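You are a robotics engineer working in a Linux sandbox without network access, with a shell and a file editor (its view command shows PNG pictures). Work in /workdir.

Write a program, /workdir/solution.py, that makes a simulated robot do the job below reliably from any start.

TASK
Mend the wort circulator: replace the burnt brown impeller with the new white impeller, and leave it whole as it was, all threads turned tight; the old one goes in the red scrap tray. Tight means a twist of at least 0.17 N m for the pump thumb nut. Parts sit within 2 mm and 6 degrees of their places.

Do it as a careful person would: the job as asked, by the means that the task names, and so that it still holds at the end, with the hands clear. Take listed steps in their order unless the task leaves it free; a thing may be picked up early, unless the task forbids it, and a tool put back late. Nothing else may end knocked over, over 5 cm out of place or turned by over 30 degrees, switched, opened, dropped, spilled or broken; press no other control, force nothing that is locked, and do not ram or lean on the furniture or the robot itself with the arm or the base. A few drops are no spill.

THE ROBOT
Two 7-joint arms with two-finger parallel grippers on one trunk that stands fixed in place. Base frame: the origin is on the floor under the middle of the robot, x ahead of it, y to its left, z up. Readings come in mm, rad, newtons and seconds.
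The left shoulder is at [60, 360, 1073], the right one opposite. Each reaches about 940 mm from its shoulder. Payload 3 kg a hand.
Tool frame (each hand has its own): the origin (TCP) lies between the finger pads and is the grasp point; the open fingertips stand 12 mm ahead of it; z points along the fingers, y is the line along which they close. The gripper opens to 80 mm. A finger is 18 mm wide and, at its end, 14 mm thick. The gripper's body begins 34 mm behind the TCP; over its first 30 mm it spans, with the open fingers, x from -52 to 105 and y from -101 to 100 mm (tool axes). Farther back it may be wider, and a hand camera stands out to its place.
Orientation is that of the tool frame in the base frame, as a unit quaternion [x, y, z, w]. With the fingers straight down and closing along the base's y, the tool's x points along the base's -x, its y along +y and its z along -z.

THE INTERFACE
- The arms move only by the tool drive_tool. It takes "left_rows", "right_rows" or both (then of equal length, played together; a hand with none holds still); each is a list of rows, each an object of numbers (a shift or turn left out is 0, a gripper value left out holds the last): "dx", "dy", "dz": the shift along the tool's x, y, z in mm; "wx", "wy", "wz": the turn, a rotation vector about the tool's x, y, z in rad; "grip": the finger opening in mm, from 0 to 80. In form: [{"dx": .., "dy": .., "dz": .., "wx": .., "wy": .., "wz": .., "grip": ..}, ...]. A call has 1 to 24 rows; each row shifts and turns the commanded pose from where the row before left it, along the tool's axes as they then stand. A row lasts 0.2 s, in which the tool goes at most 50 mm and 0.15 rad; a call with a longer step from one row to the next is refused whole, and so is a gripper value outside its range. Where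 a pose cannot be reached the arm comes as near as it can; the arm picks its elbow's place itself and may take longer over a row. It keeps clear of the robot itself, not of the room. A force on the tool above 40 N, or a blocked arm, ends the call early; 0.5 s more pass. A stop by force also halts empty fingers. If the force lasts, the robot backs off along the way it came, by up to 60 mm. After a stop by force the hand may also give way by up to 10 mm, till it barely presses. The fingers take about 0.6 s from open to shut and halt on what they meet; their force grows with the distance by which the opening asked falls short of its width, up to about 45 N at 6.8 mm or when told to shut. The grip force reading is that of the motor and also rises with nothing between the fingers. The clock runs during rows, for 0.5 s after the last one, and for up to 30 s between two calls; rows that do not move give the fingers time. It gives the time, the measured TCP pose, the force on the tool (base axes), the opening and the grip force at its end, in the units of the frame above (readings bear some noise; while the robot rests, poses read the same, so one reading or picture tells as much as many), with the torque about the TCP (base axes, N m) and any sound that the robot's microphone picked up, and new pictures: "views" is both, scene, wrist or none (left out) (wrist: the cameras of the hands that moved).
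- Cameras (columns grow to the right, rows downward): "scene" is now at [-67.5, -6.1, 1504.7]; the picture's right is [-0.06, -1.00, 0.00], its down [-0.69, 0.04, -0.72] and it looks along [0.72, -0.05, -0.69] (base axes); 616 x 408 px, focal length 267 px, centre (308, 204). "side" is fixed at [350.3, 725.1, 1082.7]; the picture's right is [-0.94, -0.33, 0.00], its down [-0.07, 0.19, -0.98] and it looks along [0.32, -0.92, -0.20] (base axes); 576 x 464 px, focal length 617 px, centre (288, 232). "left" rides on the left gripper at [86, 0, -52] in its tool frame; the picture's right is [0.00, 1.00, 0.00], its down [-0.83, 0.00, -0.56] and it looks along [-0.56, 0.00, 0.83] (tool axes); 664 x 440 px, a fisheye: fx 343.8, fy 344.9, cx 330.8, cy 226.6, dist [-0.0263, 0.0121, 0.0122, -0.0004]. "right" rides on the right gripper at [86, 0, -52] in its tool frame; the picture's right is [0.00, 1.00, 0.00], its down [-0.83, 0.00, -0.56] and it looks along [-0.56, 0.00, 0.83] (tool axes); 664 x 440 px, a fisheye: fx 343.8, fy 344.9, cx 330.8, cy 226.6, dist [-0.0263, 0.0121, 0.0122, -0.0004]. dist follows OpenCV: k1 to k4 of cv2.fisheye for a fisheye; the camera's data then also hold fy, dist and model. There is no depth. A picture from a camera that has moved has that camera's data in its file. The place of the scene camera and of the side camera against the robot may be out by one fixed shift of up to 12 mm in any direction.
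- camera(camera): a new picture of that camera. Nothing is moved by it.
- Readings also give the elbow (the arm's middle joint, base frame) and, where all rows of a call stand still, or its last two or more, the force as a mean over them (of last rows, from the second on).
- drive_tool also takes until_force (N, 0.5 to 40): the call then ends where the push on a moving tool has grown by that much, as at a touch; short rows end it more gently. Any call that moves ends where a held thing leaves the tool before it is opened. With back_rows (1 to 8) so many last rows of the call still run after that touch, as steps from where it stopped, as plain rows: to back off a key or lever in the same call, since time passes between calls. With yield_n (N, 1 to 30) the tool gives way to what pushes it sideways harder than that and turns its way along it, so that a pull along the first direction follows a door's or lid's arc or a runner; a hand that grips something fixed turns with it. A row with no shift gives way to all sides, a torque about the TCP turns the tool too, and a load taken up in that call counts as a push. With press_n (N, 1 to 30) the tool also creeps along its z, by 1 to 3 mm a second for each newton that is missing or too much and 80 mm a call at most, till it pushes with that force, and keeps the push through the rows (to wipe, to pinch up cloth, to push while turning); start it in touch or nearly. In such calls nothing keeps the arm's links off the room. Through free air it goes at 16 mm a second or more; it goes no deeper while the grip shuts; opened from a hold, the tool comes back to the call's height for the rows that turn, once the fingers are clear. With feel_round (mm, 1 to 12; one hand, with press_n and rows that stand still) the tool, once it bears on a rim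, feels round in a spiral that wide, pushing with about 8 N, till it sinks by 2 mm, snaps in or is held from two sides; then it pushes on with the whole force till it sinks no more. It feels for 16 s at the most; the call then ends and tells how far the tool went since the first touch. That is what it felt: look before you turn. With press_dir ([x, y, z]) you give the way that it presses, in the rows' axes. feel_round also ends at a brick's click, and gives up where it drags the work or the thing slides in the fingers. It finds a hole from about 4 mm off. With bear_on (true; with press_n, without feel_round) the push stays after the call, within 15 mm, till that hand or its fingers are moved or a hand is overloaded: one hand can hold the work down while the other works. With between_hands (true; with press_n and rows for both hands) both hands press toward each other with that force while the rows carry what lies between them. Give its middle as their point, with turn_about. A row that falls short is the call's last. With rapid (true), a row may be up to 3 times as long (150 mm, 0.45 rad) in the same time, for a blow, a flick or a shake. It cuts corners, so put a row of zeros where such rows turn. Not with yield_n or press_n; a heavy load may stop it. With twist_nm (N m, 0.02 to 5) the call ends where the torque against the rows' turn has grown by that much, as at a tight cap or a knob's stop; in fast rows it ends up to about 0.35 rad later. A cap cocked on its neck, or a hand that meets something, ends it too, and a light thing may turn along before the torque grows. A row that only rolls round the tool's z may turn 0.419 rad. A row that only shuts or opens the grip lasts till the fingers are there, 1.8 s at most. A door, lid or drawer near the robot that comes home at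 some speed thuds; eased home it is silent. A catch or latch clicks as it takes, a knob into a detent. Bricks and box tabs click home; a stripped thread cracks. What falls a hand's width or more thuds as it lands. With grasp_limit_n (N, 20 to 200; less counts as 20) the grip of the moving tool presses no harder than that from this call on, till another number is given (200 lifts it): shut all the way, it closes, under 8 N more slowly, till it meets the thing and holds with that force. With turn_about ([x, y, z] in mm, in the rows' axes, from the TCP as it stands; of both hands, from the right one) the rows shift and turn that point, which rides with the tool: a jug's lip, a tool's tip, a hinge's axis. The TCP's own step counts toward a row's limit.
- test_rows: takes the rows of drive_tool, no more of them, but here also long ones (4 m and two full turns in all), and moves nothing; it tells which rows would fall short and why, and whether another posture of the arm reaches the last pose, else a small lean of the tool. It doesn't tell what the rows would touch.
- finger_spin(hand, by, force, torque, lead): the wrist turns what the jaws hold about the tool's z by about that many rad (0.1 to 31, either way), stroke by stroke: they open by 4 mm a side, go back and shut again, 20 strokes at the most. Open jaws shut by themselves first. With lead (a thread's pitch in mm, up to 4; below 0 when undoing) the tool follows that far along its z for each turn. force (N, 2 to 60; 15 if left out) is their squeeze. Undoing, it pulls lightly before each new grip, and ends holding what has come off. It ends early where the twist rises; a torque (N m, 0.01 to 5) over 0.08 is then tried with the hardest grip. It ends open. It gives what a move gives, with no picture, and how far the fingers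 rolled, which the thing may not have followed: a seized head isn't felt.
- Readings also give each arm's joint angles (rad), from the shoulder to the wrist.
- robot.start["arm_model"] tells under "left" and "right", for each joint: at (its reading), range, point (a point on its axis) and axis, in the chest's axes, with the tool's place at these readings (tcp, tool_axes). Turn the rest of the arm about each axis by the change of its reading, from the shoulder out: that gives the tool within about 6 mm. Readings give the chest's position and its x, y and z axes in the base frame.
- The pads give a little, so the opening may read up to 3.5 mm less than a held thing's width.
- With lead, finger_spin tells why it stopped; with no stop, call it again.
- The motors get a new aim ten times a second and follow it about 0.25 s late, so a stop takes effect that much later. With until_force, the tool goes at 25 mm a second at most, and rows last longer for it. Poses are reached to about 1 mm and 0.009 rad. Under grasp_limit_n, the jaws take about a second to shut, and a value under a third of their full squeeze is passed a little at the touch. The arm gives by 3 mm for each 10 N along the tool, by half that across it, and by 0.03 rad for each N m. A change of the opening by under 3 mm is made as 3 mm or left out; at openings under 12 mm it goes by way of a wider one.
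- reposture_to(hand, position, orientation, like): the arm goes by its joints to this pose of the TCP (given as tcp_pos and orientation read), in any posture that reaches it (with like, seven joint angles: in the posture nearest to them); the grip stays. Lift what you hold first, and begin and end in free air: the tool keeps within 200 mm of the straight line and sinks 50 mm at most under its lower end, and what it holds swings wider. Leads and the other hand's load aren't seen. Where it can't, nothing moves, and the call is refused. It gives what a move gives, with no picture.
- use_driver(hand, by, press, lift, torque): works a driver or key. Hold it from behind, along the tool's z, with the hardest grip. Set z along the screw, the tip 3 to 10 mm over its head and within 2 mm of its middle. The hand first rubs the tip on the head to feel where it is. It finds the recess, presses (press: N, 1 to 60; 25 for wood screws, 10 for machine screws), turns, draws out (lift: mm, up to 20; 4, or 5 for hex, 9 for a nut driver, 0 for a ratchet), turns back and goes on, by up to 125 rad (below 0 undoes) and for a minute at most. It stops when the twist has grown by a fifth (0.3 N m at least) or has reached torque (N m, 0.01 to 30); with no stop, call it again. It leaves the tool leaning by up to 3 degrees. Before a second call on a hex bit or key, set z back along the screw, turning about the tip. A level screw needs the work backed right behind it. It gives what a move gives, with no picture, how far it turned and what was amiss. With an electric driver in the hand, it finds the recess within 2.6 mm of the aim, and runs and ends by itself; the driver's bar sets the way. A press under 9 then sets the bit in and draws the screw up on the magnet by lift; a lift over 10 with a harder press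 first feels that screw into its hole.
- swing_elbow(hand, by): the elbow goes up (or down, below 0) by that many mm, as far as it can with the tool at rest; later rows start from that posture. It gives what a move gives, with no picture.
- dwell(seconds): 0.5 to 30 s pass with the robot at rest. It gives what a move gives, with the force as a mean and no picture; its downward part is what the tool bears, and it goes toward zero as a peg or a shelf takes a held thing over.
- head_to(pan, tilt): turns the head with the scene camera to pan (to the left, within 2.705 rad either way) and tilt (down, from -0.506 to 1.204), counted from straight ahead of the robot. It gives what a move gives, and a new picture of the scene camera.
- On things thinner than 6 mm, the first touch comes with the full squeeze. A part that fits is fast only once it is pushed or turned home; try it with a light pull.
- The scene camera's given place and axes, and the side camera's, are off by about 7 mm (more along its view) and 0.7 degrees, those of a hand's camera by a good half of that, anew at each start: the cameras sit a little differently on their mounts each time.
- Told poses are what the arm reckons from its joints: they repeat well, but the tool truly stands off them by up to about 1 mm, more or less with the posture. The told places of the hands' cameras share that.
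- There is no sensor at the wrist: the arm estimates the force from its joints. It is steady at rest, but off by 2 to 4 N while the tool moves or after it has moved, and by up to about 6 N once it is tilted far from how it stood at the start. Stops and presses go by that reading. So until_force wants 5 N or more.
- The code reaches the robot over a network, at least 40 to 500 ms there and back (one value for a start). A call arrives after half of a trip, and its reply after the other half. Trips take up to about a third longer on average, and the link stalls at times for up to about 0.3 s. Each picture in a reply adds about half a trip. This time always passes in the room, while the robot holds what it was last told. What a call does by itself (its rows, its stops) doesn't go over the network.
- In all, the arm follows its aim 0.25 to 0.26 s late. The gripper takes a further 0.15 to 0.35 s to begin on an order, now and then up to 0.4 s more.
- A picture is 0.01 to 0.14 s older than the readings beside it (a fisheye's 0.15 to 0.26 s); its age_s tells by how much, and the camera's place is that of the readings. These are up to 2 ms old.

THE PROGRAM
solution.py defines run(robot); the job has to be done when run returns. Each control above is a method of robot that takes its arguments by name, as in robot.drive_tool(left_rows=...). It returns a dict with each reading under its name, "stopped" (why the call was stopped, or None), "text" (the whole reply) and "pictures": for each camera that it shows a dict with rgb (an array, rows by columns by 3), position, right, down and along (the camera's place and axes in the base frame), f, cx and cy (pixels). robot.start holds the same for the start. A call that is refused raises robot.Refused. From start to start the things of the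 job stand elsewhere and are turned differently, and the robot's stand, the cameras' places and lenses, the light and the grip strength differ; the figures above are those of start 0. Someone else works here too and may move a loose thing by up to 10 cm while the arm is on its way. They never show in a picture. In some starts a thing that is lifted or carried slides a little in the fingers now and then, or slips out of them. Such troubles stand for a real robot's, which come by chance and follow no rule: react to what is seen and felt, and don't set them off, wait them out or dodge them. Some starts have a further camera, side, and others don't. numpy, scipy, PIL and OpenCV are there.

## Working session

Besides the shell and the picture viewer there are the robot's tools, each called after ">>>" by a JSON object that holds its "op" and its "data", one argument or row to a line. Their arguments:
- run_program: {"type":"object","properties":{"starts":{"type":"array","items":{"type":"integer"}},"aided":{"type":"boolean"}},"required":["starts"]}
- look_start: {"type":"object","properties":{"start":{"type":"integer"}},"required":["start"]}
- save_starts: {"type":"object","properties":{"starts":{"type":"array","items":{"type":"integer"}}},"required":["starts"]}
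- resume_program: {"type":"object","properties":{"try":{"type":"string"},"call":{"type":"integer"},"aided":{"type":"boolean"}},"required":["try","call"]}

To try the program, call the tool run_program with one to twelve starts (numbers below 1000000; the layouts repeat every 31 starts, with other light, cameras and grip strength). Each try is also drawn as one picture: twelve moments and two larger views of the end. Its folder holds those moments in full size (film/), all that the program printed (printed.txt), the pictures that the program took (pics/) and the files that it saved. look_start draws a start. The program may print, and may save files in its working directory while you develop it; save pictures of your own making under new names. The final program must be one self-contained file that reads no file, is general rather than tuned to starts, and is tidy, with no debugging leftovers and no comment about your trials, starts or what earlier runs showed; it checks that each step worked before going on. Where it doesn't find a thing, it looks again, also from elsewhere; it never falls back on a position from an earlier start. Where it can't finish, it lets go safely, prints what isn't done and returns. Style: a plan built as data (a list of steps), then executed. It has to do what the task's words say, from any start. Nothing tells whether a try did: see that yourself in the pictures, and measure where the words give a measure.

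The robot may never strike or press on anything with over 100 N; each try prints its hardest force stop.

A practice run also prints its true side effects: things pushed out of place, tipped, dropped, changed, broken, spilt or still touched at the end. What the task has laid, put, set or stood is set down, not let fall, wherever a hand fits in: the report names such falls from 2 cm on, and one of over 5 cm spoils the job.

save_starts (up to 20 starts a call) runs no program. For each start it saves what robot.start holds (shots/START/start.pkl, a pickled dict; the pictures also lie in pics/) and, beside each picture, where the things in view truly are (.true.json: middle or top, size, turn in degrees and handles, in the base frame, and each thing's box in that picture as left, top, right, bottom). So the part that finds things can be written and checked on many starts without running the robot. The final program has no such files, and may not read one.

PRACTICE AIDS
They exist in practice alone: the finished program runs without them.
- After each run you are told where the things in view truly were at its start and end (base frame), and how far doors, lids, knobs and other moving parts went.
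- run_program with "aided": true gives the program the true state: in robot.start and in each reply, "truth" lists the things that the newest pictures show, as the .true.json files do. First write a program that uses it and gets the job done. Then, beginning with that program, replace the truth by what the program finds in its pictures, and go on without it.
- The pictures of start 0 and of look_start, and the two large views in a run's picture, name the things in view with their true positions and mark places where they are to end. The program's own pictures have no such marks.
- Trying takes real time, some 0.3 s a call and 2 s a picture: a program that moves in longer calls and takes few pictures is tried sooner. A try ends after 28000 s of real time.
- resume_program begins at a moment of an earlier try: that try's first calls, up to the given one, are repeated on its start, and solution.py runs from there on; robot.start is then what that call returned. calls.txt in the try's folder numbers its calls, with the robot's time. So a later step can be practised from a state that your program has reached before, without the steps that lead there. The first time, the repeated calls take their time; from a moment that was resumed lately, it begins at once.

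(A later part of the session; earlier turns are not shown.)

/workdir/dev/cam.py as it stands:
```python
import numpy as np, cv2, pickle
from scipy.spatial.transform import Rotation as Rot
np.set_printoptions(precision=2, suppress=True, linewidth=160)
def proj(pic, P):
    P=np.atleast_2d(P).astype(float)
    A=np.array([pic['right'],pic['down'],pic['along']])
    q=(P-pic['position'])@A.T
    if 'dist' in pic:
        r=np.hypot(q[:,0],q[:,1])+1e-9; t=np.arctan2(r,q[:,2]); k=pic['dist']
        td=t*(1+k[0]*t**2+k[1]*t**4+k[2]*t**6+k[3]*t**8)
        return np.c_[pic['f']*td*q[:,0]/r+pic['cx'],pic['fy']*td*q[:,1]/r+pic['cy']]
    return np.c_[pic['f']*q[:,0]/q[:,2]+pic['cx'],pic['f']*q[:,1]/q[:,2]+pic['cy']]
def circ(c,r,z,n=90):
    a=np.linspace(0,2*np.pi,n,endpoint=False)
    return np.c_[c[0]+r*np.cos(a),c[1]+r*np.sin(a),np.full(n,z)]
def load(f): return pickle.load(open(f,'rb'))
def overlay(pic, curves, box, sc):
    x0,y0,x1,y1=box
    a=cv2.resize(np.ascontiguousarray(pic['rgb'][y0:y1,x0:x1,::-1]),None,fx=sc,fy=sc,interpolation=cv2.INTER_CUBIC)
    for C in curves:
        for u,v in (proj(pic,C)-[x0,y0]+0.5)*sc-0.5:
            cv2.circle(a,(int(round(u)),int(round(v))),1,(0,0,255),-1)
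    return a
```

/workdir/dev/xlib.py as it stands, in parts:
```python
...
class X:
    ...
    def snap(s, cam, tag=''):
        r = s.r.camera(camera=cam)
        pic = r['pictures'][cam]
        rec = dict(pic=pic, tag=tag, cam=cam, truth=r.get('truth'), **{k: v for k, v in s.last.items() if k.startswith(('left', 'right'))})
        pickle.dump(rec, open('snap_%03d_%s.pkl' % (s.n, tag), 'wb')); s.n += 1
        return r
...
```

View /workdir/dev/a.png

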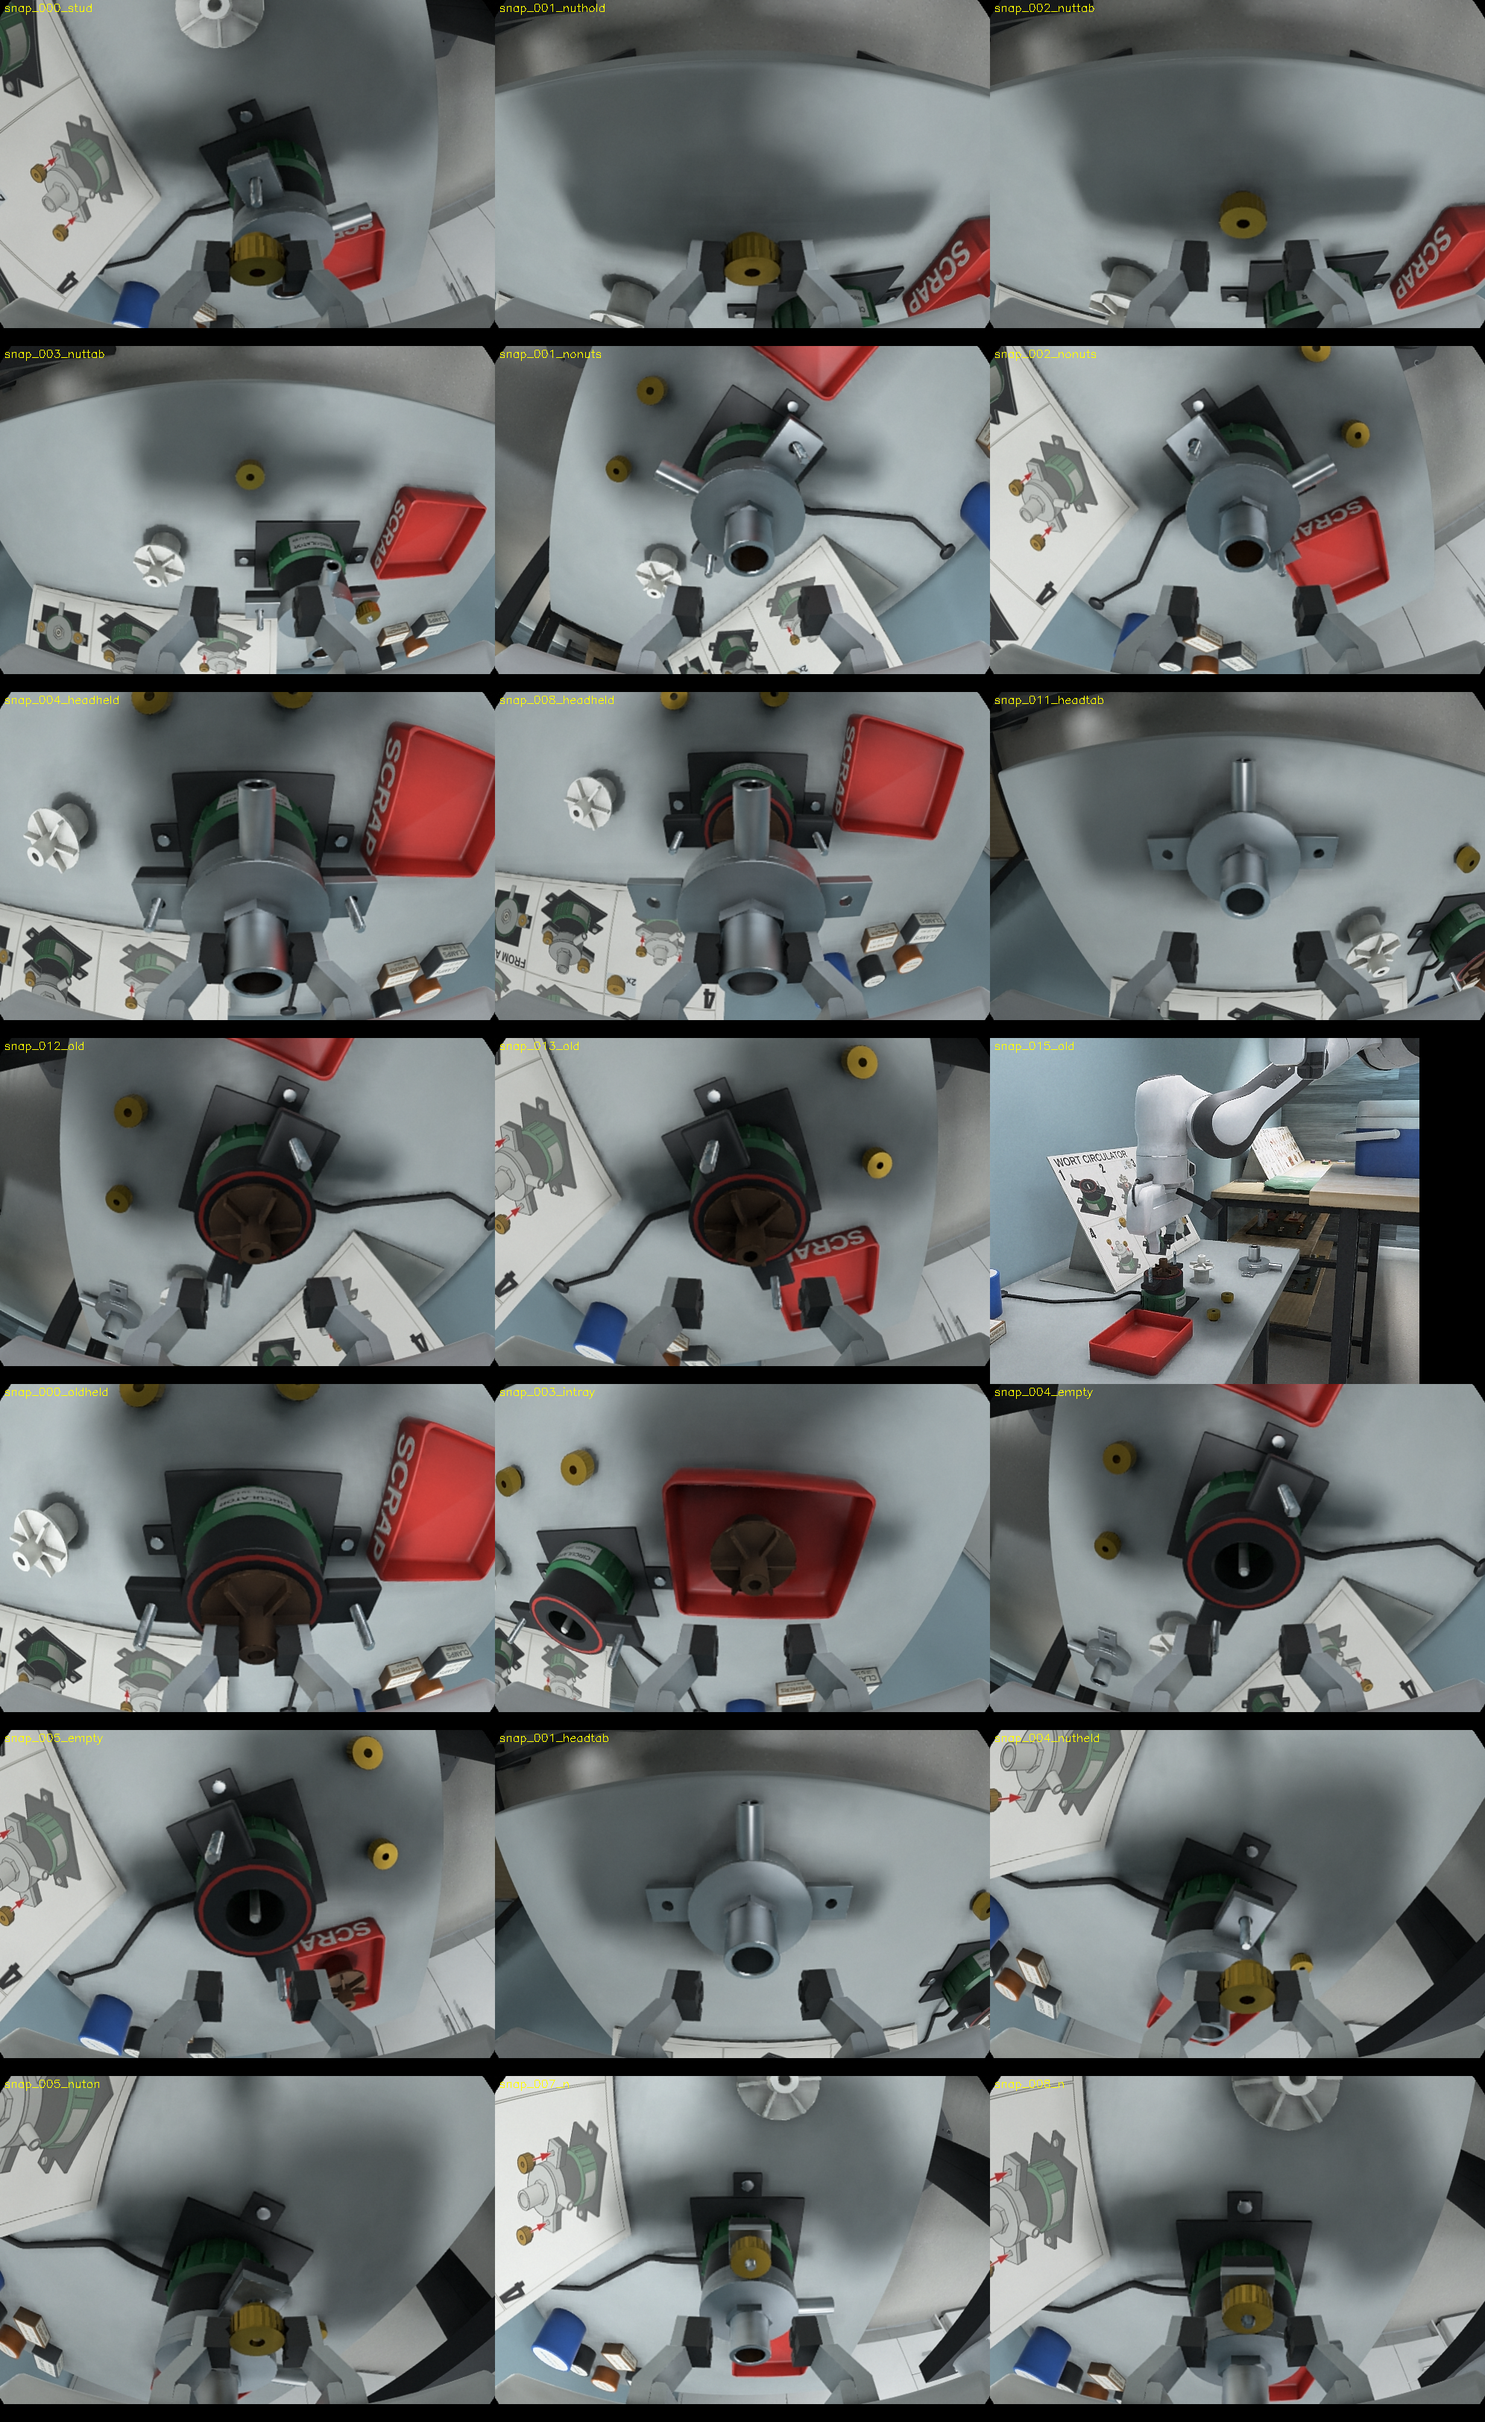

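```bash
cd /workdir; python3 - <<'E'
import sys; sys.path.insert(0,'dev')
from cam import *
import glob
fs=[('runs/013_start1/snap_004_c1.pkl',(150,0,510,300)),('runs/013_start1/snap_006_c3.pkl',(120,0,480,300)),('runs/008_start0/snap_008_headheld.pkl',(160,110,520,410)),('runs/009_start0/snap_000_oldheld.pkl',(160,100,520,400))]
ims=[overlay(load(f)['pic'],[],b,2.6) for f,b in fs]
ims=[(255*(i/255.)**.7).astype(np.uint8) for i in ims]
cv2.imwrite('dev/a.png',np.vstack([np.hstack(ims[:2]),np.hstack(ims[2:])]))
s=load(fs[0][0]); print({k:v for k,v in s['pic'].items() if k!='rgb'}); print(s['right_tcp_pos'],s['right_orientation'])
for t in s['truth']: print(t)
E
```

```text
{'position': array([ 585.8, -100.3,  929.1]), 'right': array([0., 1., 0.]), 'down': array([ 0.59, -0.  ,  0.81]), 'along': array([ 0.81,  0.  , -0.59]), 'f': 343.8, 'cx': 330.8, 'cy': 226.6, 'fy': 344.9, 'dist': array([-0.03,  0.01,  0.01, -0.  ]), 'model': 'fisheye', 'age_s': 0.226}
[685.3, -99.3, 910.6] [0.001, 0.985, 0.001, 0.174]
{'name': 'white impeller', 'centre': [668.0, -240.0, 773.0], 'size': [53.0, 50.0, 56.0], 'yaw': -69.0, 'tilt': 0, 'foot_top_z': [745.0, 801.0]}
{'name': 'steel pump head', 'centre': [681.0, -100.0, 837.0], 'size': [130.0, 100.0, 52.0], 'yaw': -90.0, 'tilt': 0, 'foot_top_z': [811.0, 863.0]}
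{'name': 'pump thumb nut', 'centre': [695.0, -48.0, 825.0], 'size': [24.0, 24.0, 16.0], 'yaw': -90.0, 'tilt': 0, 'foot_top_z': [817.0, 833.0]}
{'name': 'pump thumb nut', 'centre': [695.0, -152.0, 825.0], 'size': [24.0, 24.0, 16.0], 'yaw': -90.0, 'tilt': 0, 'foot_top_z': [817.0, 833.0]}
{'name': 'red scrap tray', 'top': [722.0, 80.0, 749.0], 'size': [96.0, 116.0], 'yaw': -132.0}
{'name': 'red scrap tray', 'centre': [722.0, 80.0, 760.0], 'size': [110.0, 130.0, 30.0], 'yaw': -132.0, 'tilt': 0, 'foot_top_z': [745.0, 775.0]}
{'name': 'leaflet', 'centre': [884.0, -308.0, 878.0], 'size': [420.0, 193.0, 265.0], 'yaw': -95.0, 'tilt': 0, 'foot_top_z': [745.0, 1010.0]}
{'name': 'washer carton', 'centre': [905.0, 115.0, 756.0], 'size': [55.0, 40.0, 22.0], 'yaw': -82.0, 'tilt': 0, 'foot_top_z': [745.0, 767.0]}
{'name': 'cleaning powder tub', 'centre': [980.0, 45.0, 782.0], 'size': [68.0, 68.0, 75.0], 'yaw': -90.0, 'tilt': 0, 'foot_top_z': [745.0, 820.0]}
{'name': 'clamp carton', 'centre': [890.0, 200.0, 760.0], 'size': [70.0, 45.0, 30.0], 'yaw': -96.0, 'tilt': 0, 'foot_top_z': [745.0, 775.0]}
{'name': 'seal pot', 'centre': [990.0, 130.0, 767.0], 'size': [48.0, 48.0, 45.0], 'yaw': -90.0, 'tilt': 0, 'foot_top_z': [745.0, 790.0]}
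{'name': 'grease tin', 'centre': [975.0, 210.0, 762.0], 'size': [56.0, 56.0, 34.0], 'yaw': -90.0, 'tilt': 0, 'foot_top_z': [745.0, 779.0]}
```

View /workdir/dev/a.png

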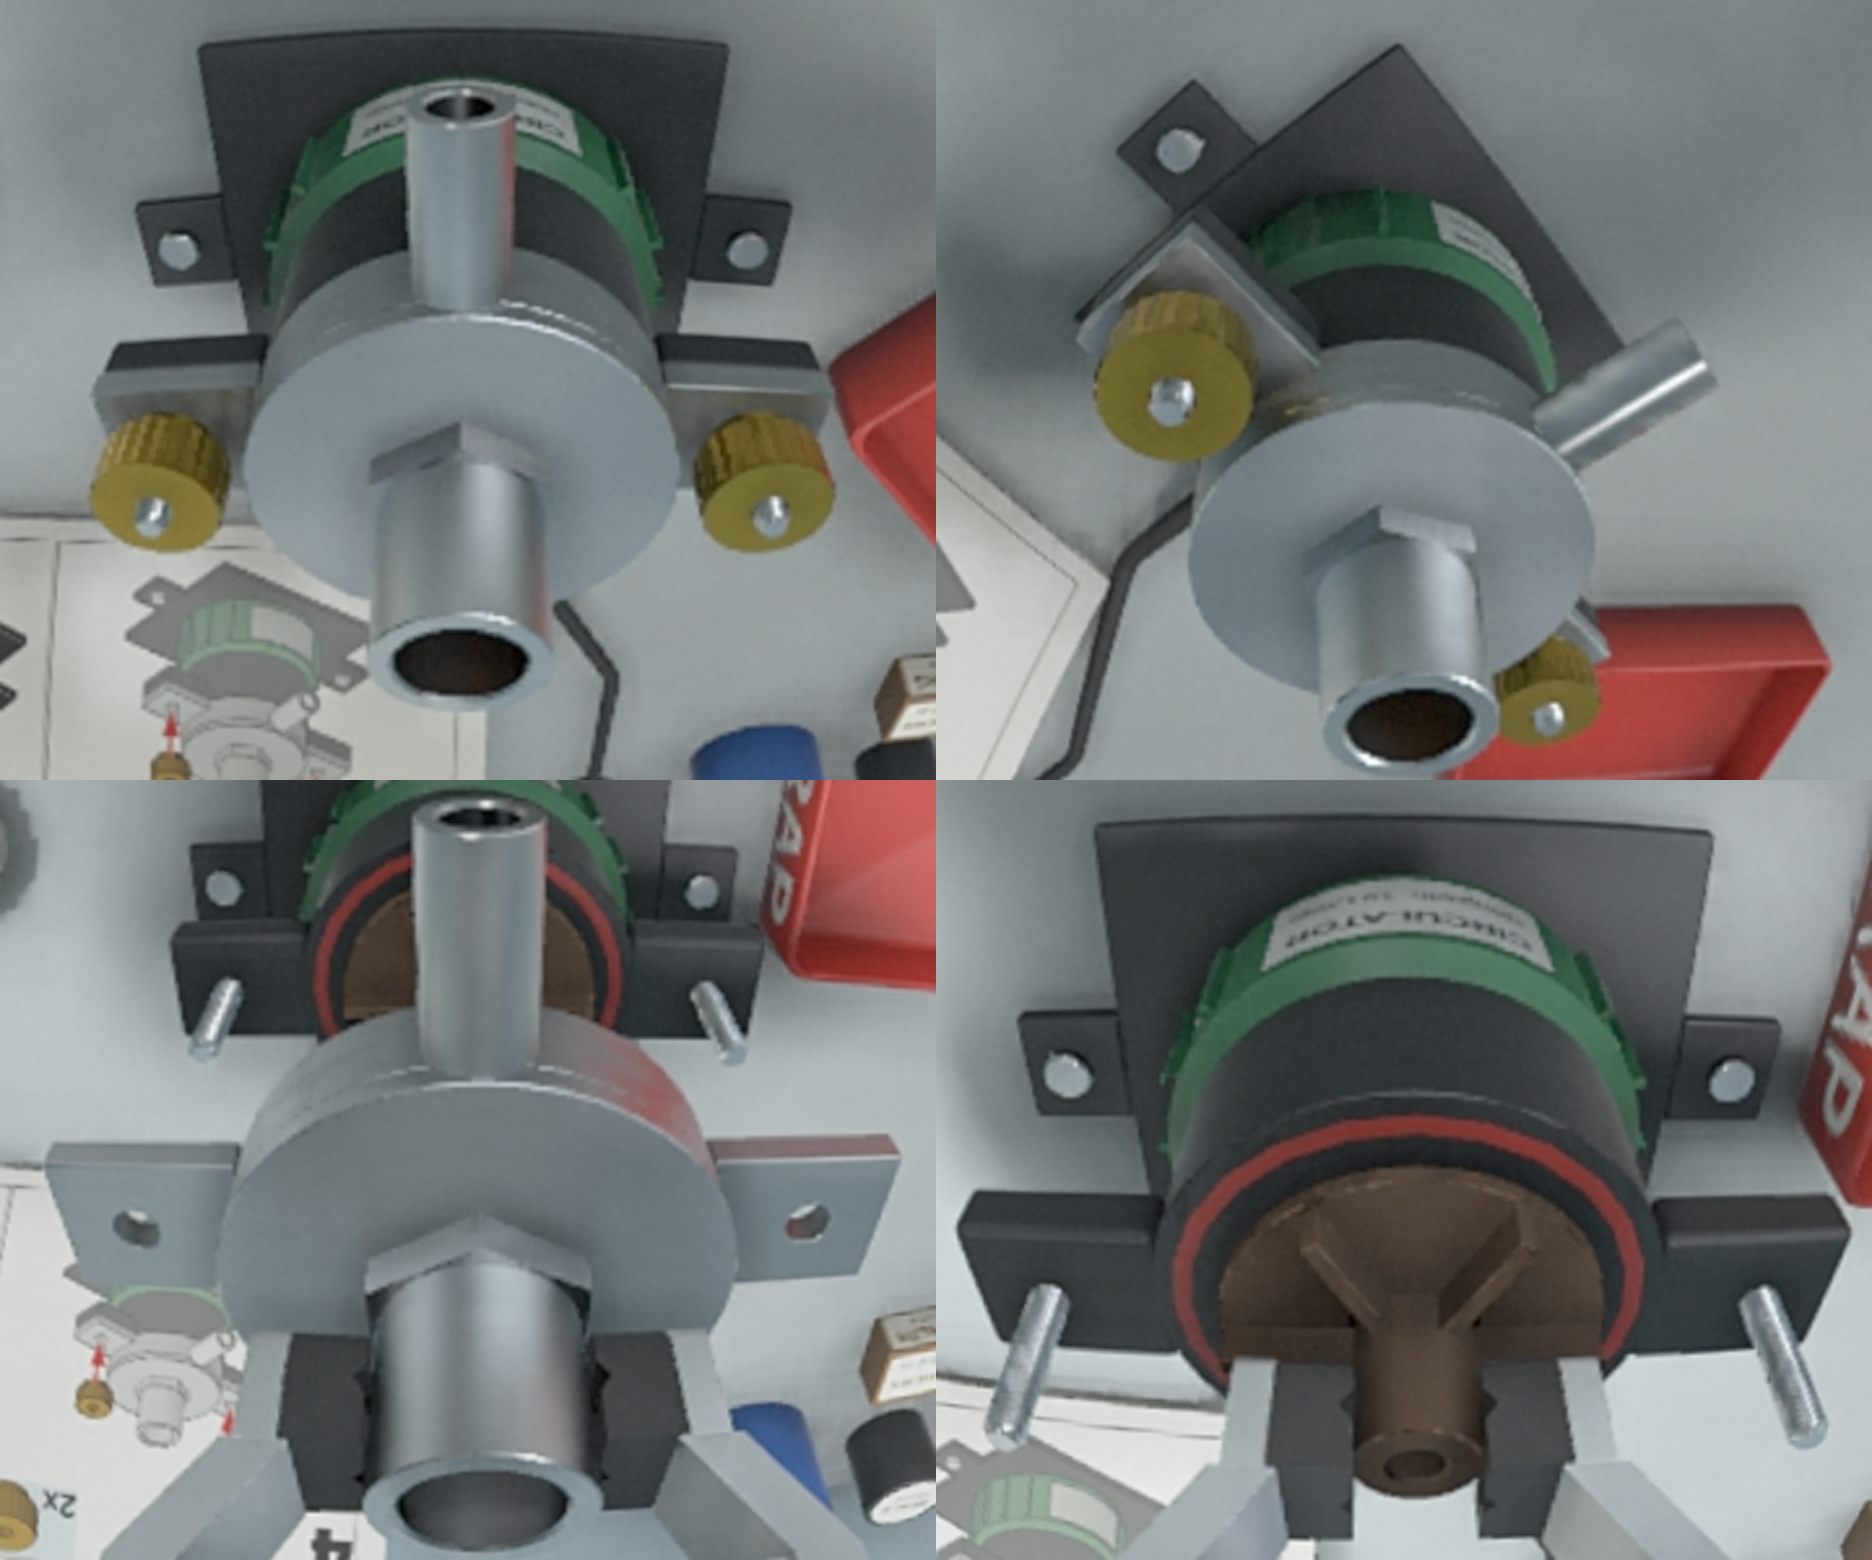

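```bash
mkdir -p /workdir/src && cd /workdir && cat > src/10_geometry.py <<'E'
"""Mends the wort circulator: nuts and head off, impeller changed, head and nuts on again.

Lengths are in mm and angles in rad. A pose is a 4 x 4 matrix, in the base frame unless said
otherwise. Parts are found by fitting the edges of simple solid models to the hand cameras' pictures.
"""
import itertools
import math

import cv2
import numpy as np
from scipy.spatial.transform import Rotation


class Trouble(Exception):
    """A step did not work and cannot be put right."""


# ---------------------------------------------------------------- geometry

def shift(x=0.0, y=0.0, z=0.0):
    pose = np.eye(4)
    pose[:3, 3] = x, y, z
    return pose


def turn(x=0.0, y=0.0, z=0.0):
    """The pose that turns by this rotation vector."""
    pose = np.eye(4)
    pose[:3, :3] = cv2.Rodrigues(np.array([x, y, z], float))[0]
    return pose


def nudge(six):
    return shift(*six[:3]) @ turn(*six[3:])


def inverse(pose):
    back = np.eye(4)
    back[:3, :3] = pose[:3, :3].T
    back[:3, 3] = -pose[:3, :3].T @ pose[:3, 3]
    return back


def moved(pose, points):
    return np.asarray(points, float) @ pose[:3, :3].T + pose[:3, 3]


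def rotation_between(a, b):
    """The rotation vector, in the axes of pose a, that turns it into pose b."""
    return Rotation.from_matrix(a[:3, :3].T @ b[:3, :3]).as_rotvec()


def gap(a, b):
    return float(np.linalg.norm(a[:3, 3] - b[:3, 3]))


def flat_gap(a, b):
    return float(np.linalg.norm(a[:2, 3] - b[:2, 3]))


def yaw_of(pose):
    return math.atan2(pose[1, 0], pose[0, 0])


def tilt_of(pose):
    return math.acos(np.clip(pose[2, 2], -1, 1))


def wrapped(angle):
    return (angle + math.pi) % (2 * math.pi) - math.pi


# ---------------------------------------------------------------- solids and their edges

EDGE_STEP = 1.5
SKIN = 0.35


def line_samples(a, b):
    a, b = np.array(a, float), np.array(b, float)
    length = np.linalg.norm(b - a)
    count = max(1, int(length / EDGE_STEP))
    points = a + np.outer((np.arange(count) + 0.5) / count, b - a)
    return np.hstack([points, np.tile((b - a) / length, (count, 1))])


def circle_samples(radius, z):
    count = max(16, int(2 * math.pi * radius / EDGE_STEP))
    angle = (np.arange(count) + 0.5) * 2 * math.pi / count
    cos, sin = np.cos(angle), np.sin(angle)
    return np.column_stack([radius * cos, radius * sin, np.full(count, z), -sin, cos, np.zeros(count)])


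def slab_span(start, ray, low, high):
    """The stretch of each ray, as multiples of it, that lies between two bounds."""
    ray = np.where(np.abs(ray) < 1e-9, 1e-9, ray)
    a, b = (low - start) / ray, (high - start) / ray
    return np.minimum(a, b), np.maximum(a, b)


class Rod:
    """A cylinder along the z of its place. `shows` names the edges to look for: foot, top, sides."""

    def __init__(self, radius, foot, top, shows='foot top sides', place=np.eye(4)):
        self.radius, self.foot, self.top, self.shows, self.place = radius, foot, top, shows, place

    def edges(self, eye):
        found = [circle_samples(self.radius, z)
                 for name, z in (('foot', self.foot), ('top', self.top)) if name in self.shows]
        away = math.hypot(eye[0], eye[1])
        if 'sides' in self.shows and away > self.radius:
            for side in (-1, 1):
                angle = math.atan2(eye[1], eye[0]) + side * math.acos(self.radius / away)
                x, y = self.radius * math.cos(angle), self.radius * math.sin(angle)
                found.append(line_samples((x, y, self.foot), (x, y, self.top)))
        return found

    def hides(self, points, eye):
        ray = eye - points
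        a = (ray[:, :2] ** 2).sum(1) + 1e-9
        b = (ray[:, :2] * points[:, :2]).sum(1)
        square = b * b - a * ((points[:, :2] ** 2).sum(1) - (self.radius - SKIN) ** 2)
        root = np.sqrt(np.maximum(square, 0))
        near, far = slab_span(points[:, 2], ray[:, 2], self.foot + SKIN, self.top - SKIN)
        near, far = np.maximum(near, (-b - root) / a), np.minimum(far, (-b + root) / a)
        return (square > 0) & (np.maximum(near, 0) < np.minimum(far, 1))

    def distance(self, points):
        out = np.hypot(points[:, 0], points[:, 1]) - self.radius
        up = np.maximum(self.foot - points[:, 2], points[:, 2] - self.top)
        return np.hypot(np.maximum(out, 0), np.maximum(up, 0)) + np.minimum(np.maximum(out, up), 0)


class Slab:
    """A box in the axes of its place. `shows` names the edges to look for: foot, top, sides."""

    def __init__(self, xs, ys, zs, shows='foot top sides', place=np.eye(4)):
        self.low, self.high = np.sort(np.array([xs, ys, zs], float), axis=1).T
        self.place = place
        corners = [(xs[i], ys[j]) for i, j in ((0, 0), (1, 0), (1, 1), (0, 1))]
        self.lines = [line_samples((*corners[i - 1], z), (*corners[i], z)) for i in range(4)
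                      for name, z in zip(('foot', 'top'), zs) if name in shows]
        if 'sides' in shows:
            self.lines += [line_samples((*corner, zs[0]), (*corner, zs[1])) for corner in corners]

    def edges(self, eye):
        return self.lines

    def hides(self, points, eye):
        near, far = slab_span(points, eye - points, self.low + SKIN, self.high - SKIN)
        return np.maximum(near.max(1), 0) < np.minimum(far.min(1), 1)

    def distance(self, points):
        out = np.maximum(self.low - points, points - self.high)
        return np.linalg.norm(np.maximum(out, 0), axis=1) + np.minimum(out.max(1), 0)


def ring(radius, z, place=np.eye(4)):
    """A circle drawn on a face, such as the mouth of a hole."""
    return Rod(radius, z, z, 'top', place)


class Shape:
    """A thing made of rods and slabs."""

    def __init__(self, *pieces):
        self.pieces = [(piece, piece.place, inverse(piece.place)) for piece in pieces]
        self.solids = [(piece, back) for piece, _, back in self.pieces
                       if isinstance(piece, Slab) or piece.top > piece.foot]

    def outline(self, eye):
        """Points and directions of the edges that can be seen from the eye, in the shape's axes."""
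        found = []
        for piece, place, back in self.pieces:
            for edge in piece.edges(moved(back, eye)):
                found.append(np.hstack([moved(place, edge[:, :3]), edge[:, 3:] @ place[:3, :3].T]))
        found = np.vstack(found)
        return found[~self.hides(found[:, :3], eye)]

    def hides(self, points, eye):
        hidden = np.zeros(len(points), bool)
        for piece, back in self.solids:
            hidden |= piece.hides(moved(back, points), moved(back, eye))
        return hidden

    def distance(self, points):
        return np.min([piece.distance(moved(back, points)) for piece, back in self.solids], axis=0)
E
cat > dev/eng0.py <<'E'
# dev-only: first version of view + fit for fitting dimensions
import sys; sys.path.insert(0,'/workdir/dev')
exec(open('/workdir/src/10_geometry.py').read())
import pickle, glob
np.set_printoptions(precision=2, suppress=True, linewidth=170)
def load(f): return pickle.load(open(f,'rb'))
def tcp(s,h):
    T=np.eye(4); T[:3,:3]=Rotation.from_quat(s[h+'_orientation']).as_matrix(); T[:3,3]=s[h+'_tcp_pos']; return T
def campose(p):
    T=np.eye(4); T[:3,:3]=np.array([p['right'],p['down'],p['along']]).T; T[:3,3]=p['position']; return T
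E
python3 - <<'E'
exec(open('/workdir/dev/eng0.py').read())
np.set_printoptions(precision=5)
for st in (1,3,5):
  for f in sorted(glob.glob('/workdir/runs/013_start%d/snap*.pkl'%st))[1:12]:
    s=load(f); M=inverse(tcp(s,s['cam']))@campose(s['pic'])
    print(st,s['tag'],M[:3,3],Rotation.from_matrix(M[:3,:3]).as_rotvec(),s['pic']['position'],s['pic']['along'])
print(s['pic']['dist'])
E
cat shots/1/pics/000_right.json; python3 -c "
import pickle
s=pickle.load(open('/workdir/shots/1/start.pkl','rb')); print(s.keys()); print(s['arm_model']['right'])"
```

```text
1 sA [ 86.79802  -0.79802 -51.0754 ] [-0.46655 -0.46811  1.5199 ] [ 477.7 -320.6 1095.4] [ 0.5635  0.0007 -0.8261]
1 sB [ 86.49995  -0.87433 -50.62563] [-0.46827 -0.46763  1.52027] [ 478.9  -61.1 1095.8] [ 0.5608 -0.0025 -0.8279]
1 c0 [ 86.60095  -0.57493 -50.82602] [-0.46857 -0.46807  1.52005] [ 559.1 -100.1 1010.9] [ 0.5612 -0.0026 -0.8277]
1 c1 [ 87.13738  -1.11844 -51.4716 ] [-0.46863 -0.4648   1.52001] [ 585.8 -100.3  929.1] [ 0.8108  0.0023 -0.5853]
1 c2 [ 86.26743  -0.56633 -50.76366] [-0.46743 -0.46702  1.51871] [633.9  -9.5 940.7] [ 0.3312 -0.6555 -0.6786]
1 c3 [ 87.57536  -0.7252  -51.33274] [-0.46757 -0.46748  1.51924] [ 634.9 -192.5  941.3] [ 0.323   0.6539 -0.6841]
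1 c4 [ 87.38601   0.43142 -51.0438 ] [-0.46864 -0.46729  1.51997] [ 714.6 -191.9  960.5] [-0.1954  0.53   -0.8252]
1 c5 [ 86.50224  -0.97075 -50.85627] [-0.46766 -0.4681   1.51917] [ 598.9 -101.6  960.9] [ 0.5592  0.0004 -0.8291]
1 sC [ 86.69216  -0.77157 -51.32255] [-0.4651  -0.46648  1.52026] [ 477.4 -100.2 1045.6] [ 0.5652 -0.0003 -0.825 ]
1 w [ 85.90166  -1.5281  -50.8719 ] [-0.46714 -0.46934  1.52246] [ 581.6 -240.8  950.9] [ 0.5643 -0.001  -0.8256]
1 w [ 86.59651  -1.20174 -51.04449] [-0.46759 -0.46649  1.52058] [ 581.8 -240.3  885.7] [ 0.5648 -0.0012 -0.8252]
3 sA [ 85.5  -0.4 -50.7] [-0.46847 -0.46761  1.51965] [ 529.7 -220.9 1095.6] [ 0.5626  0.0005 -0.8267]
3 sB [ 85.7  -0.6 -51. ] [-0.4684  -0.4669   1.51974] [ 529.8   39.9 1096.3] [ 0.5622  0.0009 -0.827 ]
3 c0 [ 85.8  -0.4 -51.1] [-0.46832 -0.46708  1.51951] [ 609.    -0.1 1011.1] [ 0.5623  0.0008 -0.827 ]
3 c1 [ 86.15143  -0.29531 -50.68239] [-0.46931 -0.46888  1.52005] [636.7  -0.9 928.1] [ 0.8126  0.0015 -0.5829]
3 c2 [ 85.61777   0.2894  -50.88382] [-0.46834 -0.46674  1.51789] [686.4  90.9 941. ] [ 0.3245 -0.6571 -0.6805]
3 c3 [ 86.46377  -0.97263 -50.906  ] [-0.46958 -0.4672   1.51839] [685.7 -91.9 941.1] [ 0.3253  0.6602 -0.677 ]
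3 c4 [ 87.13345  -0.66578 -50.54382] [-0.46851 -0.46746  1.51956] [766.2 -91.6 960.6] [-0.1963  0.5286 -0.8258]
3 c5 [ 85.90183  -0.8282  -50.7    ] [-0.46858 -0.46745  1.52028] [649.2  -0.2 959.9] [ 0.5625  0.0016 -0.8267]
3 sC [ 85.49886  -0.484   -51.1    ] [-0.46872 -0.46729  1.51921] [ 529.2    0.6 1047.2] [ 0.5626 -0.0035 -0.8267]
3 w [ 85.50292  -0.55799 -50.7    ] [-0.46758 -0.46923  1.51994] [ 600.5 -221.   950.8] [ 0.563   0.0012 -0.8265]
3 w [ 85.80103  -0.4284  -51.     ] [-0.4684  -0.46876  1.51827] [ 599.8 -221.3  884.7] [ 0.5633  0.0013 -0.8263]
5 sB [ 86.96567  -0.15303 -51.25572] [-0.46632 -0.46534  1.52122] [ 401.6 -275.1 1096.2] [ 0.3998 -0.3959 -0.8267]
5 c0 [ 87.24827  -0.3148  -51.15672] [-0.46694 -0.46483  1.51956] [ 429.8 -359.3 1011.2] [ 0.4    -0.3959 -0.8266]
5 c1 [ 87.23377  -0.32999 -51.29113] [-0.46796 -0.46748  1.5205 ] [ 448.9 -378.7  928.5] [ 0.5719 -0.5741 -0.5859]
5 c2 [ 86.7582   -0.07308 -51.10136] [-0.46509 -0.46676  1.52017] [ 549.3 -348.2  941.3] [-0.2374 -0.6934 -0.6804]
5 c3 [ 86.90759   0.259   -51.24211] [-0.46961 -0.46622  1.51951] [ 419.4 -478.7  939.7] [ 0.698   0.2412 -0.6743]
5 c4 [ 86.61277   0.70682 -51.22985] [-0.46801 -0.4687   1.52027] [ 476.7 -534.3  961.1] [ 0.2344  0.5132 -0.8257]
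5 c5 [ 87.39117  -0.30172 -50.93311] [-0.46884 -0.46708  1.5196 ] [ 457.4 -387.5  961.2] [ 0.3971 -0.4002 -0.8259]
5 sC [ 87.45277  -0.31099 -50.92952] [-0.46885 -0.46668  1.51965] [ 373.3 -302.1 1046.9] [ 0.4011 -0.3945 -0.8267]
5 w [ 86.82534   0.08237 -50.81539] [-0.46603 -0.46765  1.52027] [ 482.  -496.2  950.7] [ 0.3969 -0.389  -0.8314]
[-0.0263  0.0121  0.0122 -0.0004]
{"position": [411.3, -360.2, 1126.8], "right": [0.0006, 1.0, 0.0008], "down": [0.8259, -0.0009, 0.5638], "along": [0.5638, 0.0004, -0.8259], "f": 343.8, "cx": 330.8, "cy": 226.6, "fy": 344.9, "dist": [-0.0263, 0.0121, 0.0122, -0.0004], "model": "fisheye", "age_s": 0.221}dict_keys(['stopped', 'text', 'clock', 'left_tcp_pos', 'left_orientation', 'left_contact_force', 'left_ft_torque', 'left_opening', 'left_finger_force', 'left_joint angles', 'left_elbow', 'right_tcp_pos', 'right_orientation', 'right_contact_force', 'right_ft_torque', 'right_opening', 'right_finger_force', 'right_joint angles', 'right_elbow', 'chest position', 'chest axes', 'head pan, tilt', 'pictures', 'arm_model'])
{'at': [0.00244, -0.33441, -0.00122, 2.41554, 0.00035, 1.05854, 0.00105], 'range': [[-2.86234, 2.86234], [-1.72788, 1.72788], [-2.86234, 2.86234], [0.10472, 3.03687], [-2.86234, 2.86234], [-0.57596, 3.12414], [-3.64774, 2.07694]], 'point': [[60.0, -360.0, 0.0], [60.0, -360.0, 0.0], [-43.7, -360.3, 298.5], [34.2, -360.2, 325.6], [409.6, -359.6, 209.9], [409.6, -359.6, 209.9], [497.8, -359.4, 103.1]], 'axis': [[0.0, 0.0, 1.0], [-0.0025, 1.0, 0.0], [-0.3282, -0.0008, 0.9446], [-0.0014, 1.0, 0.0004], [0.8725, 0.0014, -0.4886], [-0.0012, 1.0, 0.0007], [0.0019, 0.0007, -1.0]], 'slides': [False, False, False, False, False, False, False], 'tcp': [498.0, -359.3, 3.1], 'tool_axes': [[-1.0, -0.0001, -0.0019], [-0.0001, 1.0, 0.0007], [0.0019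, 0.0007, -1.0]]}
```

```bash
cd /workdir && cat > src/30_vision.py <<'E'


# ---------------------------------------------------------------- pictures

class View:
    """One picture of a hand camera, with its edge maps and the hand's state when it was taken."""

    def __init__(self, picture, tool, opening):
        self.tool, self.fingers = tool, hand_shape(opening)
        self.told = np.eye(4)
        self.told[:3] = np.column_stack([picture[key] for key in ('right', 'down', 'along', 'position')])
        self.told[:3, :3] = Rotation.from_matrix(self.told[:3, :3]).as_matrix()
        self.camera = self.told
        self.focus = np.array([picture['f'], picture.get('fy', picture['f'])], float)
        self.centre = np.array([picture['cx'], picture['cy']], float)
        self.bend = np.array(picture['dist'], float) if 'dist' in picture else None
        self.rgb = np.asarray(picture['rgb'], np.float32)
        self.size = np.array(self.rgb.shape[1::-1])
        smooth = cv2.GaussianBlur(self.rgb, (0, 0), 0.7)
        light = np.sqrt(cv2.GaussianBlur(self.rgb.mean(2), (0, 0), 4) + 10)[..., None]
        self.slopes = [cv2.Sobel(smooth, cv2.CV_32F, *order) / light for order in ((1, 0), (0, 1))]
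        across, along = self.slopes
        power = (across ** 2 + along ** 2).sum(2)
        self.grain = max(math.sqrt(np.percentile(power[power > 0], 30)), 0.3)
        self.bearing = np.dstack([(across ** 2 - along ** 2).sum(2), 2 * (across * along).sum(2)])
        self.bearing /= (power + (3 * self.grain) ** 2)[..., None]

    def project(self, points):
        """Pixels of points given in the camera's axes."""
        aside = np.hypot(points[..., 0], points[..., 1]) + 1e-9
        angle = np.arctan2(aside, points[..., 2])
        if self.bend is None:
            reach = np.tan(np.minimum(angle, 1.5))
        else:
            reach = angle * np.polyval([*self.bend[::-1], 1], np.minimum(angle, 1.3) ** 2)
        return points[..., :2] * (reach / aside)[..., None] * self.focus + self.centre

    def pixels(self, points):
        return self.project(moved(inverse(self.camera), points))

    def rays(self, pixels):
        """Directions in the base frame along which these pixels look."""
        flat = (np.asarray(pixels, float) - self.centre) / self.focus
        reach = np.hypot(flat[..., 0], flat[..., 1]) + 1e-9
        angle = np.arctan(reach) if self.bend is None else reach
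        for _ in range(0 if self.bend is None else 6):
            angle = reach / np.polyval([*self.bend[::-1], 1], np.minimum(angle, 1.3) ** 2)
        rays = np.concatenate([flat * (np.sin(angle) / reach)[..., None], np.cos(angle)[..., None]], -1)
        return rays @ self.camera[:3, :3].T

    def on_level(self, pixels, z):
        """Where the pixels' rays meet a level plane."""
        rays = self.rays(pixels)
        return self.camera[:3, 3] + rays * ((z - self.camera[2, 3]) / np.minimum(rays[..., 2:], -0.05))

    def inside(self, pixels, margin=6):
        within = ((pixels >= margin) & (pixels < self.size - margin)).all(-1)
        return within & (np.linalg.norm((pixels - self.centre) / self.focus, axis=-1) < 1.07)

    def shows(self, points, others=()):
        """Which of these points lie in the picture with neither the hand nor other things before them."""
        seen = self.inside(self.pixels(points))
        for shape, pose in [(self.fingers, self.tool), *others]:
            back = inverse(pose)
            seen &= ~shape.hides(moved(back, points), moved(back, self.camera[:3, 3]))
        return seen

    def outline(self, shape, pose, others=()):
        """The shape's visible edge points in its own axes, with their pixels and edge normals."""
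        edges = shape.outline(moved(inverse(pose), self.camera[:3, 3]))
        edges = edges[self.shows(moved(pose, edges[:, :3]), others)]
        pixels = self.pixels(moved(pose, edges[:, :3]))
        along = self.pixels(moved(pose, edges[:, :3] + 0.1 * edges[:, 3:])) - pixels
        along /= np.linalg.norm(along, axis=1, keepdims=True) + 1e-9
        return edges[:, :3], pixels, along[:, ::-1] * (1, -1)

    def nearest_edges(self, pixels, normals, reach):
        """How far along each normal the likeliest edge lies, and how clear it is (0 to 1)."""
        steps = np.arange(-2 * reach - 1, 2 * reach + 1.01, 0.5)
        tangents = normals[:, ::-1] * (1, -1)
        spots = pixels[:, None] + steps[None, :, None] * normals[:, None]
        slopes = [sum(sample(slope, spots + side * tangents[:, None]) for side in (-1.2, 0, 1.2)) / 3
                  for slope in self.slopes]
        across, along = (np.linalg.norm(slopes[0] * way[:, None, :1] + slopes[1] * way[:, None, 1:], axis=2)
                         for way in (normals, tangents))
        before, here, after = across[:, :-2], across[:, 1:-1], across[:, 2:]
        strength = np.maximum(here - 1.5 * along[:, 1:-1], 0) ** 2
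        clear = strength / (strength + (2.5 * self.grain) ** 2) * ((here >= before) & (here > after))
        liking = clear * here ** 0.3 * np.exp(-0.5 * (steps[1:-1] / reach) ** 2)
        best = np.arange(len(pixels)), liking.argmax(1)
        curve = np.minimum(before[best] - 2 * here[best] + after[best], -1e-6)
        offset = steps[1:-1][best[1]] + 0.25 * np.clip((before[best] - after[best]) / curve, -1, 1)
        return offset, clear[best]

    def agreement(self, shape, pose, others=()):
        """The share of the shape's outline that the picture shows, and how many points were tried."""
        _, pixels, normals = self.outline(shape, pose, others)
        if len(pixels) < 12:
            return 0.0, len(pixels)
        offset, clear = self.nearest_edges(pixels, normals, 1.0)
        return float(np.mean(clear * np.exp(-0.5 * offset ** 2))), len(pixels)

    def colours(self, points):
        return sample(self.rgb, self.pixels(points)[None])[0]


def sample(image, spots):
    return cv2.remap(image, spots.astype(np.float32), None, cv2.INTER_LINEAR, borderMode=cv2.BORDER_REPLICATE)


def fit(sights, arrange, spread, reaches=(4, 3, 2, 1.5, 1, 1), others=()):
    """Fits shapes' outlines to the edges in the pictures.

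    sights lists (view, shape). arrange(values) gives, for each sight, the camera's pose and the
    shape's pose. The values start at 0 and are expected to lie within their spread.
    """
    spread = np.asarray(spread, float)
    values = np.zeros(len(spread))
    for reach in reaches:
        matches = []
        for (view, shape), (camera, pose) in zip(sights, arrange(values)):
            points, pixels, normals = view.outline(shape, view.camera @ inverse(camera) @ pose, others)
            offset, clear = view.nearest_edges(pixels, normals, reach) if len(points) else (np.zeros(0),) * 2
            matches.append((view, points, normals, (pixels * normals).sum(1) + offset, clear))

        def misses(trial):
            return np.concatenate([
                (view.project(moved(inverse(camera) @ pose, points)) * normals).sum(1) - target
                for (view, points, normals, target, _), (camera, pose) in zip(matches, arrange(trial))])

        clear = np.concatenate([match[4] for match in matches])
        miss = misses(values)
        slope = np.column_stack([(misses(values + step) - miss) * 1e3 for step in np.diag(spread) / 1e3])
        change = np.zeros(len(spread))
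        for _ in range(5):
            weight = clear / (1 + ((miss + slope @ change) / (0.6 * reach)) ** 2)
            weighed = slope.T * weight
            change = -np.linalg.solve(weighed @ slope + np.eye(len(spread)), weighed @ miss + values / spread)
        values = values + change * spread
    return values
E
cat > dev/dims.py <<'E'
exec(open('/workdir/dev/eng0.py').read())
def hand_shape(opening):
    pieces=[Slab((-32,32),(-101,101),(-110,-34))]
    for side in (-1,1):
        y=opening/2
        pieces+= [Slab((-10,10),(side*(y-0.5),side*(y+16)),(-13,13)), Slab((-12,12),(side*(y+6),side*(y+26)),(-22,-2)), Slab((-13,13),(side*(y+12),side*(y+38)),(-36,-12))]
    return Shape(*pieces)
exec(open('/workdir/src/30_vision.py').read())
def view(f):
    s=load(f); h=s['cam']; v=View(s['pic'],tcp(s,h),s[h+'_opening']); v.snap=s; v.name=f; return v
def draw(v, items, box=None, sc=2, gamma=.7, others=()):
    x0,y0,x1,y1=box or (0,0,*v.size)
    a=cv2.resize((255*(v.rgb[y0:y1,x0:x1,::-1]/255)**gamma).astype(np.uint8),None,fx=sc,fy=sc,interpolation=cv2.INTER_CUBIC)
    for shape,pose in items:
        _,px,n=v.outline(shape,pose,others)
        if not len(px): continue
        off,cl=v.nearest_edges(px,n,1.0)
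        for (u,w),o,c in zip((px-[x0,y0]+.5)*sc-.5,off,cl):
            g=c*np.exp(-.5*o*o)
            cv2.circle(a,(int(round(u*4)),int(round(w*4))),4,(0,255,0) if g>.5 else (0,0,255),-1,cv2.LINE_AA,2)
    return a
def mont(ims,cols,out='/workdir/dev/a.png'):
    H=max(i.shape[0] for i in ims);W=max(i.shape[1] for i in ims)
    ims=[cv2.copyMakeBorder(i,0,H-i.shape[0],0,W-i.shape[1],0) for i in ims]
    while len(ims)%cols: ims.append(ims[0]*0)
    cv2.imwrite(out,np.vstack([np.hstack(ims[i:i+cols]) for i in range(0,len(ims),cols)]))
def true_pump(truth):
    nuts=[t for t in truth if t['name']=='pump thumb nut']; c=np.mean([t['centre'] for t in nuts],0)
    return shift(c[0],c[1],745)@turn(z=np.radians(nuts[0]['yaw']+90))
D=dict(bx=55,by=55,bz=5,tx=13,ty=75,tz=4,mr=42,mz=33,hr=36,lx=14,ly=66,lz=56,
 cr=36,cz=19,ex=14,ey=65,ez=6,ir=13.5,ih=10,iz=52,orad=7,ox=64,oz=10,oh=4,nr=12,nz=6,nh=3,ehole=3.5)
def base(d): return [Slab((-d['bx'],d['bx']),(-d['by'],d['by']),(0,d['bz']),'top'),Slab((-d['tx'],d['tx']),(-d['ty'],d['ty']),(0,d['tz']),'top'),
   Rod(d['mr'],0,d['mz'],'top'),Rod(d['hr'],d['mz'],66,'foot sides'),Slab((-d['lx'],d['lx']),(-d['ly'],d['ly']),(d['lz'],66),'foot')]
def head(d,P=np.eye(4)): return [Rod(d['cr'],0,d['cz'],place=P),Slab((-d['ex'],d['ex']),(-d['ey'],d['ey']),(0,d['ez']),place=P),Rod(15.5,0,d['cz']+5,'',P),
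   Rod(d['ir'],d['cz'],d['iz'],'top sides',P),ring(d['ih'],d['iz'],P),Rod(d['orad'],30,d['ox'],'top sides',P@shift(z=d['oz'])@turn(y=-np.pi/2)),ring(d['oh'],d['ox'],P@shift(z=d['oz'])@turn(y=-np.pi/2))]
def nut(d,P=np.eye(4)): return [Rod(d['nr'],d['nz'],16,place=P),Rod(7,0,d['nz'],'',P)]
def whole(d): return Shape(*base(d),*head(d,shift(z=66)),*nut(d,shift(0,52,72)),*nut(d,shift(0,-52,72)))
E
python3 - <<'E'
exec(open('/workdir/dev/dims.py').read())
import time
vs=[view(f) for f in sorted(glob.glob('runs/013_start1/snap_*_c?.pkl'))]
P=true_pump(vs[0].snap['truth']); S=whole(D)
t=time.time()
arr=lambda x:[(v.told@nudge(x[:6]),P@shift(*x[6:9])@turn(z=x[9])) for v in vs]
x=fit([(v,S) for v in vs],arr,[5,5,7,.01,.01,.01,3,3,3,.02],(12,10,8,6,4,3,2,1.5,1,1))
print(x[:3],np.degrees(x[3:6]),x[6:9],np.degrees(x[9]),time.time()-t,[v.grain for v in vs])
for v,(c,p) in zip(vs,arr(x)): v.camera=c; print(v.agreement(S,p))
mont([draw(v,[(S,p)]+([(v.fingers,v.tool@shift(z=0.0))] if 0 else []),(110,0,530,330),2.2) for v in vs[1:5]],2)
E
```

```text
[ 1.26 -0.84  0.35] [0.15 0.16 0.04] [ 0.32 -0.01 -0.99] -0.31905523337533837 0.8595986366271973 [0.5983811264776346, 0.73469905602418, 0.7368737584589755, 0.6612581841335523, 0.6641602388148291, 0.6471546075586311]
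(0.6088081000688688, 1163)
(0.5436669003019686, 1152)
(0.46790873026271407, 996)
(0.5191711135486291, 997)
(0.5088308481237632, 1064)
(0.5607730050240319, 1165)
```

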